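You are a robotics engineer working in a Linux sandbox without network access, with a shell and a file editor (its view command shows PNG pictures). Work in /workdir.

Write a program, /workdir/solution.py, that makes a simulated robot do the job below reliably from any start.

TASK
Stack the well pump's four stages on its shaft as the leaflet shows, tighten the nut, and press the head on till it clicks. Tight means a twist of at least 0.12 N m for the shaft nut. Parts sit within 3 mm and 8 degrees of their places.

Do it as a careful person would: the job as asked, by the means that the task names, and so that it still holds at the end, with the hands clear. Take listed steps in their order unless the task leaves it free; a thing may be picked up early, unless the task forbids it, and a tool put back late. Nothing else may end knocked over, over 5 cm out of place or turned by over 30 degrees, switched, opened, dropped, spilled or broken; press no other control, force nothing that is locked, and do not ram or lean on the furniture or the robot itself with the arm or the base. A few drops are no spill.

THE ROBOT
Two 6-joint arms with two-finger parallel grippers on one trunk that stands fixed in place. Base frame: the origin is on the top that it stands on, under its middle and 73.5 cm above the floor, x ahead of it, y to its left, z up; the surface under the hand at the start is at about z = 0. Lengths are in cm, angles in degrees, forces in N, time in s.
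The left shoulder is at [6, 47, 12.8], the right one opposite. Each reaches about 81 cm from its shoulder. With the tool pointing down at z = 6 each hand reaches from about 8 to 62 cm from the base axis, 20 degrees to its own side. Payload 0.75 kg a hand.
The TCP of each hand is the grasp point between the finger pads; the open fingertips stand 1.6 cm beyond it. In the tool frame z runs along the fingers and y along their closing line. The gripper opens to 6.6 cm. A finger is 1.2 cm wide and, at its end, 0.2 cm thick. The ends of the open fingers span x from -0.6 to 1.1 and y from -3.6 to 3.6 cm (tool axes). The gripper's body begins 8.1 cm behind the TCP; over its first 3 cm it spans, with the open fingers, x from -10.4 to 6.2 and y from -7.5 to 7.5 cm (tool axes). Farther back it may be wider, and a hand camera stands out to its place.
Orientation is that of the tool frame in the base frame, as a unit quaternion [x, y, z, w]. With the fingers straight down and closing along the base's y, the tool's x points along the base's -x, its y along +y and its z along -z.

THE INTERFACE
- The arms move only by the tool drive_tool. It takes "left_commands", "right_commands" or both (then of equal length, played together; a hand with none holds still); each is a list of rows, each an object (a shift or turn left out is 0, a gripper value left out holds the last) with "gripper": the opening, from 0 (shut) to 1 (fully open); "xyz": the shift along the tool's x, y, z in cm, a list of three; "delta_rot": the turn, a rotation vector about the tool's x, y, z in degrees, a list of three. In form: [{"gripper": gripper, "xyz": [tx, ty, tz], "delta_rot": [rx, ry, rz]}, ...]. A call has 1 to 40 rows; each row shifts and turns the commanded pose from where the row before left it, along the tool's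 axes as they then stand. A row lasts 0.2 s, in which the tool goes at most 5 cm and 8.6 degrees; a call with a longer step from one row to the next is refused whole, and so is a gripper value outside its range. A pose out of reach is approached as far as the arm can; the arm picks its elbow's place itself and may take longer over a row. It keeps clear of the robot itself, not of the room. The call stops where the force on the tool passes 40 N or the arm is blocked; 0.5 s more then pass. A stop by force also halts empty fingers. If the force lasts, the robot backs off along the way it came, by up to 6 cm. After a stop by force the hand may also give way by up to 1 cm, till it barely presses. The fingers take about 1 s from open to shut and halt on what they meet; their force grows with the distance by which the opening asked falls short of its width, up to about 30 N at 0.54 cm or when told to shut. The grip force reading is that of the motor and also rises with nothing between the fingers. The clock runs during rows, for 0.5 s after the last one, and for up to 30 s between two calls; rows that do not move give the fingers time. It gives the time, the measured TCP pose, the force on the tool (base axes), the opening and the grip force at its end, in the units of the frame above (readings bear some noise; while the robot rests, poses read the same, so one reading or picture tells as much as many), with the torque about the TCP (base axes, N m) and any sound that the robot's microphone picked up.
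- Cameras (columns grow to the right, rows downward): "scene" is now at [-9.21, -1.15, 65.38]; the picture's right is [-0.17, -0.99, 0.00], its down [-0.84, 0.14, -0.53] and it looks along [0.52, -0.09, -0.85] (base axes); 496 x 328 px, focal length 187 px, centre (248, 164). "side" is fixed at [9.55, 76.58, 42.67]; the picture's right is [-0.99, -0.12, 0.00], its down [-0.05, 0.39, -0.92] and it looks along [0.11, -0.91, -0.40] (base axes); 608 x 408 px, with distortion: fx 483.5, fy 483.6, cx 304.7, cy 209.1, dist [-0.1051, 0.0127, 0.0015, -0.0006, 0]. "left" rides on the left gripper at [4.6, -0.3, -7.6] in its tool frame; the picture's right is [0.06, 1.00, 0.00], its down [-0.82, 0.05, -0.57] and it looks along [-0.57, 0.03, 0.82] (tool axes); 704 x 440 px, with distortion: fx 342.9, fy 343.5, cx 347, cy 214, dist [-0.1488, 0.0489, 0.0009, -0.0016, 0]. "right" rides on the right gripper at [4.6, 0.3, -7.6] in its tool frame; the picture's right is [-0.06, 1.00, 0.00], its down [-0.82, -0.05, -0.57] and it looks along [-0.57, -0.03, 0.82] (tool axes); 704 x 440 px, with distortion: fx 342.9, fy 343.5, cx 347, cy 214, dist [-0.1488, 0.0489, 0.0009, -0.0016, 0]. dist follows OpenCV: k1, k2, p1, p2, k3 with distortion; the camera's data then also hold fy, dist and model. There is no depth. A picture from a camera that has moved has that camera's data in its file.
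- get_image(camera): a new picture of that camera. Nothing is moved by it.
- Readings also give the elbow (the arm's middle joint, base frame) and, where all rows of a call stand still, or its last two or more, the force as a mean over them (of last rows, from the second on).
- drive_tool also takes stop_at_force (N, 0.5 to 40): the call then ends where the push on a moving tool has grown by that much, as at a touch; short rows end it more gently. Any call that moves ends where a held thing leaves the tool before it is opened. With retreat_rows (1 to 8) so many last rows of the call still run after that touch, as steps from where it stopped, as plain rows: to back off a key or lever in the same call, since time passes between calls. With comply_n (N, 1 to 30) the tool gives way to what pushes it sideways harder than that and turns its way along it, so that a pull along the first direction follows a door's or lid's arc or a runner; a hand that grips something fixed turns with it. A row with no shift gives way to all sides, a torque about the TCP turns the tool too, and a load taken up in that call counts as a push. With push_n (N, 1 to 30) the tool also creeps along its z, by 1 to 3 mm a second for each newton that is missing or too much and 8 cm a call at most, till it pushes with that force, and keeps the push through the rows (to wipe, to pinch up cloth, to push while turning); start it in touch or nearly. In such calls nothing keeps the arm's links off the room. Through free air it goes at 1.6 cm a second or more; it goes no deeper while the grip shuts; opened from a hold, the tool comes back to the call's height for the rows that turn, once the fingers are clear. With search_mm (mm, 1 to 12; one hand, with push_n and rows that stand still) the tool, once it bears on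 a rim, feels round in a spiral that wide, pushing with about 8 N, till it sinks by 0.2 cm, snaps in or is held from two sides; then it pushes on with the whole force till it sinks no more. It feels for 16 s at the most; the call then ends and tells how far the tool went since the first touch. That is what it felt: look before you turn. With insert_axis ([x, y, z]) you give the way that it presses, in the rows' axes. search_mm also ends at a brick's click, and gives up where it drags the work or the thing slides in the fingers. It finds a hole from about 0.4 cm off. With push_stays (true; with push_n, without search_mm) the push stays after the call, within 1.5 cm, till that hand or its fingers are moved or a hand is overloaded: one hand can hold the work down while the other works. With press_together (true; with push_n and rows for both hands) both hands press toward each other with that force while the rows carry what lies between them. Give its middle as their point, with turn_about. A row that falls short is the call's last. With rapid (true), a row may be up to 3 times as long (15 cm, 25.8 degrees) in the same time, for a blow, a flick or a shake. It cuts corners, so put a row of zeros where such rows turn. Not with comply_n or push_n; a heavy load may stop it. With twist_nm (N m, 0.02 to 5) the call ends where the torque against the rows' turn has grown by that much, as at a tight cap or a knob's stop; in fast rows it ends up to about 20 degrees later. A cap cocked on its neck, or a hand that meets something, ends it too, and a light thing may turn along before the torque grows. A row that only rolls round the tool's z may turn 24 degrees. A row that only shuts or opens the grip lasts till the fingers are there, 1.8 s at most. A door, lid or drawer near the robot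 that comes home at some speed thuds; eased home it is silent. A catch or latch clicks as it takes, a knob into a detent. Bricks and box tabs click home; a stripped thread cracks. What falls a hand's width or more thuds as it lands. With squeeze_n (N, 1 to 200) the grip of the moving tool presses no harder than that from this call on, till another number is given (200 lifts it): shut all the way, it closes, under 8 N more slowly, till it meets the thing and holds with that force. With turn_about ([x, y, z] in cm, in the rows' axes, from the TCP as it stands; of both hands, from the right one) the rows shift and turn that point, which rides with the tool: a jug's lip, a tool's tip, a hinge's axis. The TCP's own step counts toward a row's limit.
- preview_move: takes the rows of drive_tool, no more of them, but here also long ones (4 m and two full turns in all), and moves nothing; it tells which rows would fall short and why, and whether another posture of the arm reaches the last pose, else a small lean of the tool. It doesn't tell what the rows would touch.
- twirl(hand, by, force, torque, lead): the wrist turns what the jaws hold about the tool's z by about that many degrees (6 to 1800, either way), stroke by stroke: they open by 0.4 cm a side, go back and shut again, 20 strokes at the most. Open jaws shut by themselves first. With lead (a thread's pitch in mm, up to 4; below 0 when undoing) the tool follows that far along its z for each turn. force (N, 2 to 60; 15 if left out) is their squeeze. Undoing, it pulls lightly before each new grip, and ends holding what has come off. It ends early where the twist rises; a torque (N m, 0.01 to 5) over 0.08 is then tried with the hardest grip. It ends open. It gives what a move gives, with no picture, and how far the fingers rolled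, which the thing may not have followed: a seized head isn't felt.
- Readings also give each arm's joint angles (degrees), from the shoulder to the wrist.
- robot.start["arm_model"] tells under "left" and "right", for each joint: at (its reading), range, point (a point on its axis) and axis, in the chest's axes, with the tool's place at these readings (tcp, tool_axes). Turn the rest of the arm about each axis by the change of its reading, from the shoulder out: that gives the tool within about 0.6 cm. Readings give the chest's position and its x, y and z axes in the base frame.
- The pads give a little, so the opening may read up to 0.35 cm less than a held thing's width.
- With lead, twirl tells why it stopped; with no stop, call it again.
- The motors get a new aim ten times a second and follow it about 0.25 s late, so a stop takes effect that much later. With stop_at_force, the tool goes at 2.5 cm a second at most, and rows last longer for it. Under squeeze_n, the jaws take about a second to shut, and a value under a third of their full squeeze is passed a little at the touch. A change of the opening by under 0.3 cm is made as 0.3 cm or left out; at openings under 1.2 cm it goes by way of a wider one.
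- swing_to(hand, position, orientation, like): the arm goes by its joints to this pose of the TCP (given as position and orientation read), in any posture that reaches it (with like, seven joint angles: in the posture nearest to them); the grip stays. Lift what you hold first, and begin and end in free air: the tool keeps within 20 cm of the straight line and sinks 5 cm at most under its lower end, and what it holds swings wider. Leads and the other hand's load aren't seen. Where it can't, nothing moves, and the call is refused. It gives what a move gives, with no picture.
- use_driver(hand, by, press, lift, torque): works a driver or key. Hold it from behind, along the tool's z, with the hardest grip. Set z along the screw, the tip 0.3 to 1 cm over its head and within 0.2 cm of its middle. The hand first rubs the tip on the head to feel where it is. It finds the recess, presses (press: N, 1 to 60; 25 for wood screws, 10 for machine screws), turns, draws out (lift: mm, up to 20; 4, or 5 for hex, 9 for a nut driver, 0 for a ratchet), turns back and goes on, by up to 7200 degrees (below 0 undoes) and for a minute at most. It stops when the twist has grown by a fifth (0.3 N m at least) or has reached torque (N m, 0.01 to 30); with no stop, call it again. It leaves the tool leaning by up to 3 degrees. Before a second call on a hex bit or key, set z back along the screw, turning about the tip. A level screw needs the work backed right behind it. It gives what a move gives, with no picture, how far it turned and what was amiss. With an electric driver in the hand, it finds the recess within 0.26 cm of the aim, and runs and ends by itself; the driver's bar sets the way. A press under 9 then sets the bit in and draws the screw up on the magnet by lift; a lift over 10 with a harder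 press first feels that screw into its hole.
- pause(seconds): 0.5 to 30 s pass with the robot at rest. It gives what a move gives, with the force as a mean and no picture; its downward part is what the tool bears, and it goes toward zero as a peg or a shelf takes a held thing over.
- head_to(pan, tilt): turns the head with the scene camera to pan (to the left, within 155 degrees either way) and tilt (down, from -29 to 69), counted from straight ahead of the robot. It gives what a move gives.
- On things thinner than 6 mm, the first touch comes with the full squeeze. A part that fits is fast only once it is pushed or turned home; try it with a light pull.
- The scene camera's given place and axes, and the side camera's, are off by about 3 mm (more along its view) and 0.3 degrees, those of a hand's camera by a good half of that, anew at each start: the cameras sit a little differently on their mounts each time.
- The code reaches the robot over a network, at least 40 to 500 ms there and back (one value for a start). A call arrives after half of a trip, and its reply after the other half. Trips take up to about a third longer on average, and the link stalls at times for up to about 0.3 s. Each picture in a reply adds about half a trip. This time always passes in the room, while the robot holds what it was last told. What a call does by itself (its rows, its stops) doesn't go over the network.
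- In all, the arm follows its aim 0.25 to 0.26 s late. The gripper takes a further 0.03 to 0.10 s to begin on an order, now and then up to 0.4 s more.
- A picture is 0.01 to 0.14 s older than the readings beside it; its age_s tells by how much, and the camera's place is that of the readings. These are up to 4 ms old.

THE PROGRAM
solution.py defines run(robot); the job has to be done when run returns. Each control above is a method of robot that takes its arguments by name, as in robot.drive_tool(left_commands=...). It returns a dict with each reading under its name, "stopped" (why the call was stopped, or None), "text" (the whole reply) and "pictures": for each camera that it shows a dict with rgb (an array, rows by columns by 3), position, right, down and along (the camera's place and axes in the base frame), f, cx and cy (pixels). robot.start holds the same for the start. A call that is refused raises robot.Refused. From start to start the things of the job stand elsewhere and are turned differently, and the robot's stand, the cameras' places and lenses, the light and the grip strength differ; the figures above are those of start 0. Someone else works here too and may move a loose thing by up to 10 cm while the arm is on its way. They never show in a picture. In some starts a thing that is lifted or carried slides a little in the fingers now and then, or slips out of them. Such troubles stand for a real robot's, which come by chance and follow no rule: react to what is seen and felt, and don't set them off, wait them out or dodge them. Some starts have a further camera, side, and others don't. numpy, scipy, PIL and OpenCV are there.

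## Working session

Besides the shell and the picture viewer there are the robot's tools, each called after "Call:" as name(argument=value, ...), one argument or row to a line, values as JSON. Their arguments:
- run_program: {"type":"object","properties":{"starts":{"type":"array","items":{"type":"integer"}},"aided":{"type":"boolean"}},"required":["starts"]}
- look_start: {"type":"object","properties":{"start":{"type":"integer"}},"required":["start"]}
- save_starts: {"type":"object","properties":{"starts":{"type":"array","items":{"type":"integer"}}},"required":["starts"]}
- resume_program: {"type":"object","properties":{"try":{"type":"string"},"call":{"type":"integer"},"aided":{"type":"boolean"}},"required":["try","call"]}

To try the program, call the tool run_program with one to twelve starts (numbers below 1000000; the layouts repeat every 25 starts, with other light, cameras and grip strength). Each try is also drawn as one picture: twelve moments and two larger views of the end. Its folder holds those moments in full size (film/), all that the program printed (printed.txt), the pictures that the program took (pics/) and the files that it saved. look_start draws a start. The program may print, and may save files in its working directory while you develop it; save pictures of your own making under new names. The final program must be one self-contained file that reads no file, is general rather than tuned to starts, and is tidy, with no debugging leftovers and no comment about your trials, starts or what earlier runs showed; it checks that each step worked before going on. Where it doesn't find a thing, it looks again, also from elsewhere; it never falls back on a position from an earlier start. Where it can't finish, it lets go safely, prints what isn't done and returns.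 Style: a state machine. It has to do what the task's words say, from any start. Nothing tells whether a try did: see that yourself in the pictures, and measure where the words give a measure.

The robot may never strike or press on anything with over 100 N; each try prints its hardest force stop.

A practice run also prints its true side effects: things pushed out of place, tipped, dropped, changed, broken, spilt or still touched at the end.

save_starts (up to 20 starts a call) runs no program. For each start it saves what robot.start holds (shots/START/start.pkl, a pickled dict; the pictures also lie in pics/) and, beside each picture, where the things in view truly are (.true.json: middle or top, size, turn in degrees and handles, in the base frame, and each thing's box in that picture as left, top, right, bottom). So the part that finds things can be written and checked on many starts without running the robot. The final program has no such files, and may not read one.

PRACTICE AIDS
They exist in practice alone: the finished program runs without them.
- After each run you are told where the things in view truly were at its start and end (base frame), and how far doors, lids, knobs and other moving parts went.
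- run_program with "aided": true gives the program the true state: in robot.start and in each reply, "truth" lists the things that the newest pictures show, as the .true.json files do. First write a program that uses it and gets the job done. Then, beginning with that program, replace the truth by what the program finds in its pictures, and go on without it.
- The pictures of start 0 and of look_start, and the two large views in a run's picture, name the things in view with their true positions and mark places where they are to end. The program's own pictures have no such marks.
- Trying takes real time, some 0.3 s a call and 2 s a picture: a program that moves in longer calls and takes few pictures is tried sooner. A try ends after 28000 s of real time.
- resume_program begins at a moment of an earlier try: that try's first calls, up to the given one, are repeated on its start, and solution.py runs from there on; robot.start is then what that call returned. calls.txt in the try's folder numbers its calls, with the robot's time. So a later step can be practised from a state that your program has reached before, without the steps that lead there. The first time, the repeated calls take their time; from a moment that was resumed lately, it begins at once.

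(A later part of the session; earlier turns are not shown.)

```bash
cd /workdir && ls runs/038_start602 runs/038_start602/film && tail -n 32 runs/038_start602/calls.txt | cut -c1-260 && grep -c -i -E "snap|click" runs/038_*/calls.txt; grep -i -l -E "thud|crack" runs/038_*/*.txt
```

```text
runs/038_start602:
calls.txt
film
film.png
pics
printed.txt
solution.py

runs/038_start602/film:
00_0s.png
01_43s.png
02_100s.png
03_137s.png
04_207s.png
05_298s.png
06_418s.png
07_576s.png
08_794s.png
09_932s.png
10_1089s.png
11_1227s.png
554 1169.0 s drive_tool
555 1171.5 s drive_tool
556 1174.4 s drive_tool
557 1175.3 s swing_to
558 1176.2 s drive_tool
559 1177.5 s drive_tool
560 1179.8 s drive_tool
561 1180.0 s get_image
562 1183.7 s drive_tool
563 1183.9 s get_image
564 1188.0 s drive_tool
565 1188.2 s get_image
566 1191.1 s drive_tool
567 1193.3 s drive_tool
568 1194.7 s drive_tool
569 1197.0 s drive_tool
570 1201.8 s drive_tool
571 1202.0 s get_image
572 1204.0 s drive_tool
573 1205.1 s drive_tool
574 1206.2 s drive_tool
575 1207.3 s drive_tool
576 1209.2 s drive_tool
577 1211.2 s drive_tool
578 1213.6 s drive_tool
579 1216.0 s drive_tool
580 1218.3 s drive_tool
581 1219.2 s drive_tool
582 1220.5 s drive_tool
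583 1222.8 s drive_tool
584 1223.0 s get_image
585 1227.1 s drive_tool
runs/038_start602/calls.txt:0
runs/038_start605/calls.txt:0
runs/038_start606/calls.txt:0
runs/038_start611/calls.txt:0
runs/038_start613/calls.txt:0
runs/038_start614/calls.txt:0
runs/038_start615/calls.txt:0
runs/038_start617/calls.txt:0
runs/038_start618/calls.txt:0
runs/038_start619/calls.txt:0
runs/038_start621/calls.txt:0
runs/038_start622/calls.txt:0
```

View /workdir/runs/038_start618/film.png

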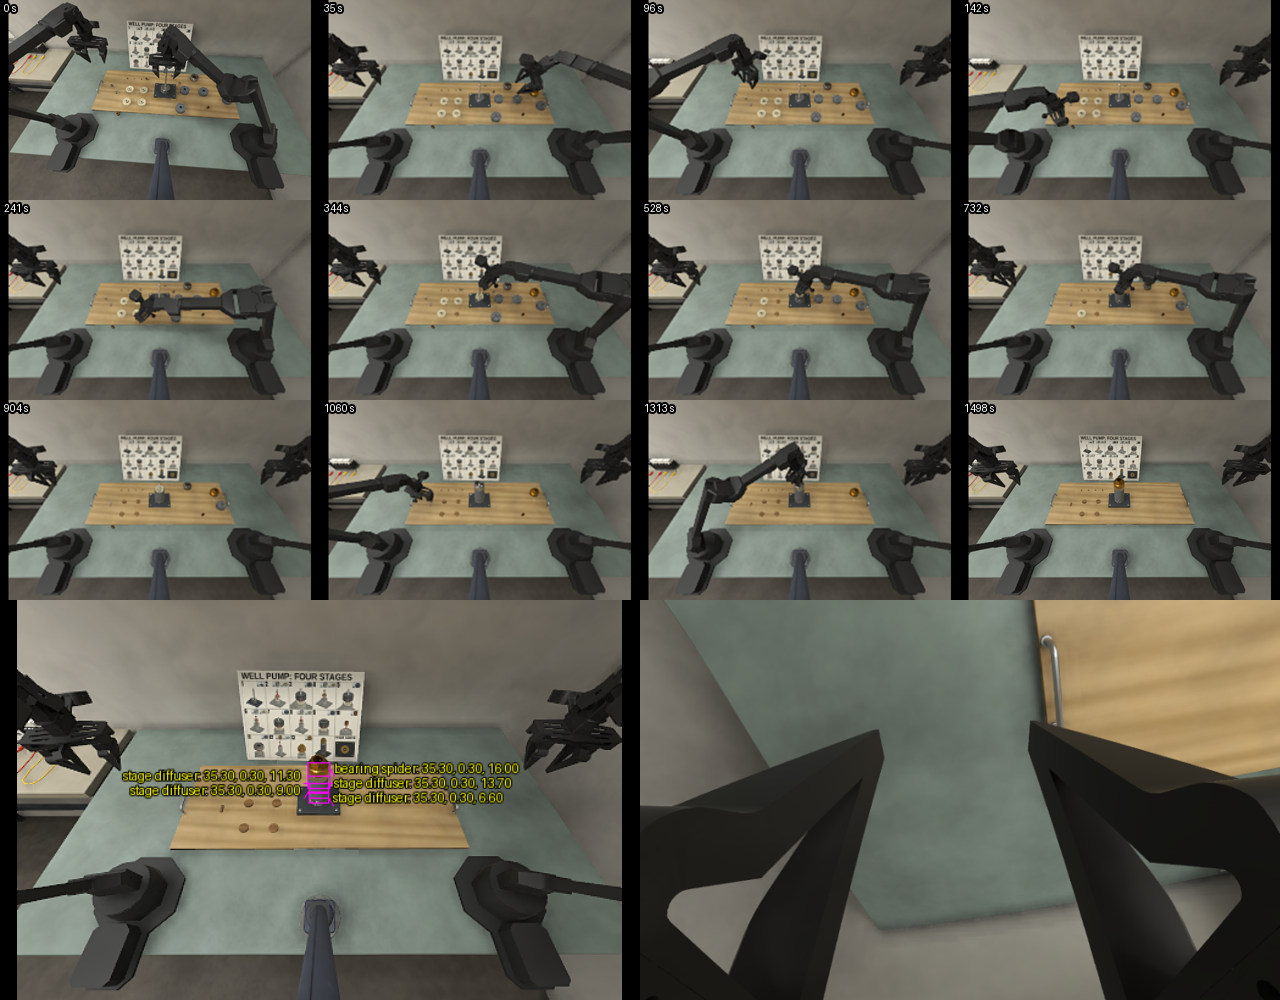

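```bash
cd /workdir && ls runs/038_start602/pics | tail -6; python3 - <<'E'
import glob,cv2,numpy as np
tiles=[];ends=[]
for d in sorted(glob.glob('runs/038_start*')):
    p=sorted([f for f in glob.glob(d+'/pics/*') if f.endswith(('.png','.jpg'))],key=lambda f:int(f.split('/')[-1].split('_')[0]))[-1]
    im=cv2.imread(p); im=cv2.resize(im,(440,275),interpolation=cv2.INTER_AREA)
    cv2.putText(im,d[-3:],(6,22),0,0.7,(0,255,255),2); tiles.append(im)
    e=cv2.imread(sorted(glob.glob(d+'/film/*'))[-1]); h,w=e.shape[:2]
    e=cv2.resize(e[int(.22*h):int(.7*h),int(.22*w):int(.78*w)],(440,250),interpolation=cv2.INTER_CUBIC)
    cv2.putText(e,d[-3:],(6,22),0,0.7,(0,255,255),2); ends.append(e)
cv2.imwrite('final_heads_038.png',np.vstack([np.hstack(tiles[i:i+3]) for i in range(0,12,3)]))
cv2.imwrite('final_ends_038.png',np.vstack([np.hstack(ends[i:i+3]) for i in range(0,12,3)]))
E
md5sum solution.py runs/038_*/solution.py | cut -c1-32 | sort | uniq -c
```

```text
617_right.json
617_right.png
623_right.json
623_right.png
637_right.json
637_right.png
     13 c0f198198385137c05498adea08f7cf4
```

View /workdir/final_heads_038.png

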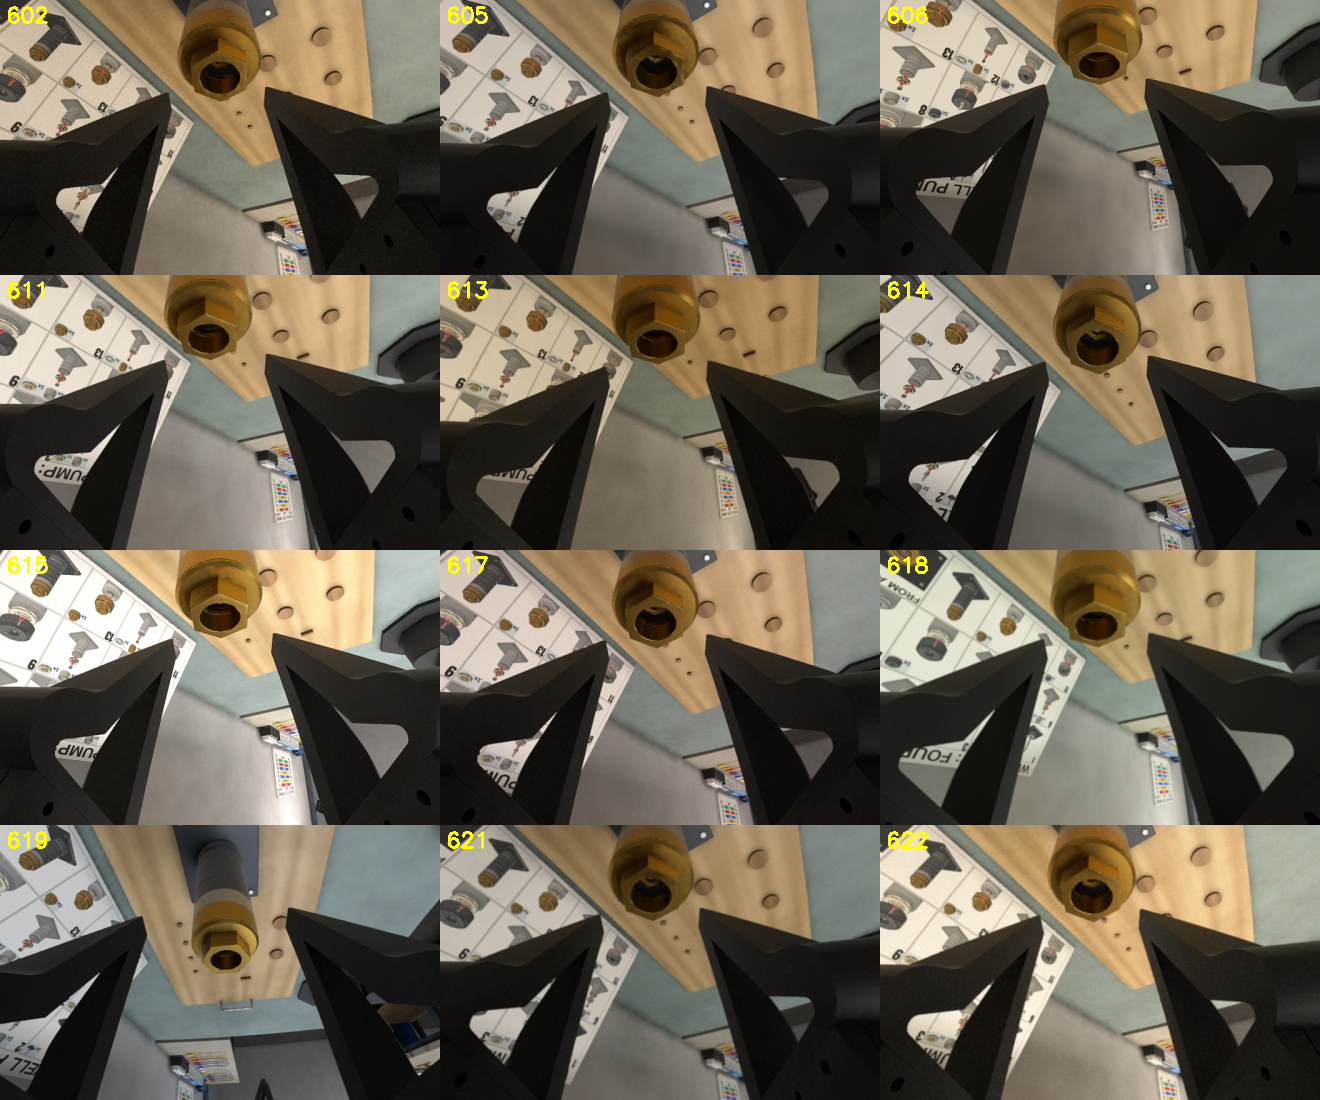

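View /workdir/final_ends_038.png

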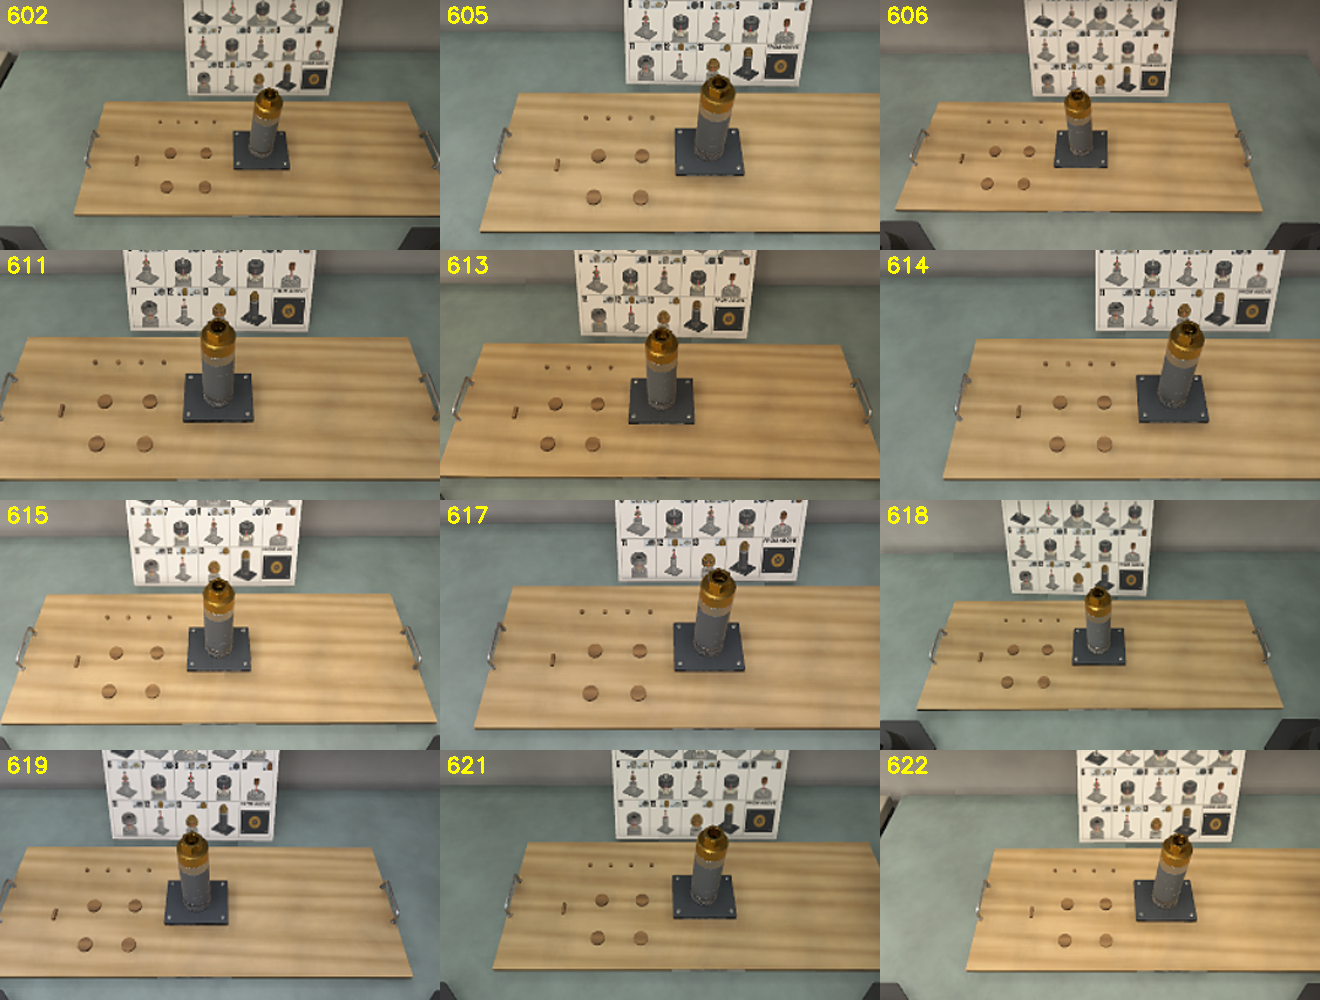

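```bash
cd /workdir; for d in runs/038_*; do echo "$d: $(tr '\n' '|' < $d/printed.txt)"; done; ls runs/038_start618/pics/*.png | sed 's/.*\///' | tail -32 | tr '\n' ' '
python3 - <<'E'
import glob,cv2,numpy as np
fs=sorted(glob.glob('runs/038_start618/pics/*.png'),key=lambda f:int(f.split('/')[-1].split('_')[0]))[-20:-4]
t=[]
for f in fs:
    im=cv2.resize(cv2.imread(f),(352,220),interpolation=cv2.INTER_AREA); cv2.putText(im,f.split('/')[-1][:-4],(6,20),0,0.6,(0,255,255),2); t.append(im)
cv2.imwrite('nut_618.png',np.vstack([np.hstack(t[i:i+4]) for i in range(0,16,4)]))
E
```

```text
runs/038_start602: Step 14, spider: it is not where it was|The pump is assembled.|
runs/038_start605: The pump is assembled.|
runs/038_start606: The pump is assembled.|
runs/038_start611: Step 12, diffuser: it is not where it was|The pump is assembled.|
runs/038_start613: The pump is assembled.|
runs/038_start614: Step 8, spacer: it is not where it was|The pump is assembled.|
runs/038_start615: The pump is assembled.|
runs/038_start617: Step 15, washer: the fingers missed it|Step 17, head: it is not where it was|The pump is assembled.|
runs/038_start618: Step 16, nut: it does not go down the shaft|The pump is assembled.|
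runs/038_start619: The pump is assembled.|
runs/038_start621: Step 8, spacer: the fingers missed it|The pump is assembled.|
runs/038_start622: The pump is assembled.|
339_right.png 380_right.png 383_left.png 392_left.png 404_left.png 407_left.png 413_left.png 429_left.png 433_right.png 439_right.png 450_right.png 454_left.png 460_left.png 477_left.png 481_right.png 487_right.png 499_right.png 503_left.png 510_left.png 519_left.png 522_right.png 531_right.png 588_left.png 591_right.png 602_right.png 632_left.png 649_left.png 663_left.png 665_left.png 668_right.png 678_right.png 690_right.png 
```

View /workdir/nut_618.png

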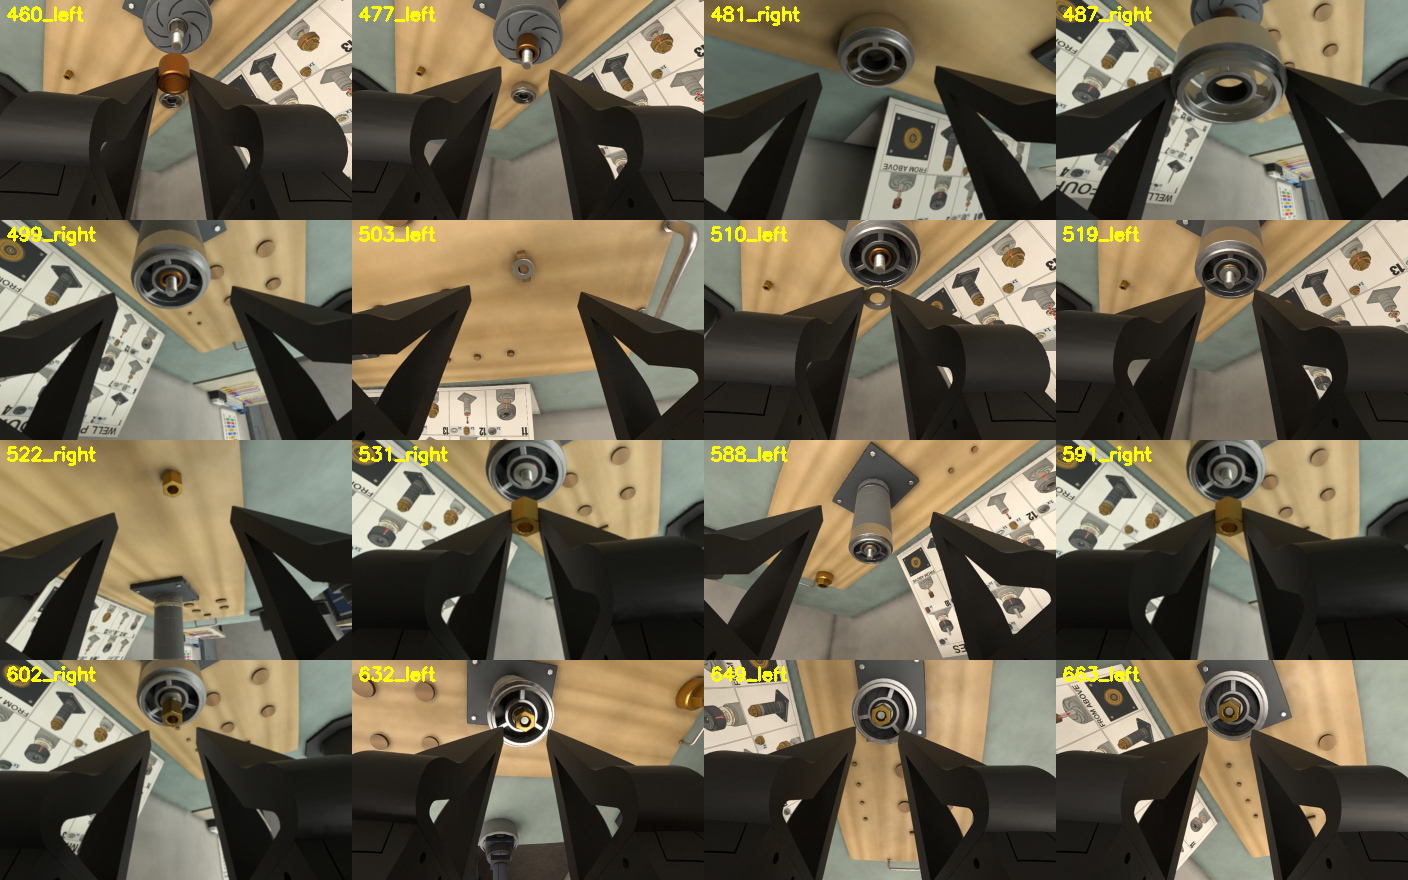

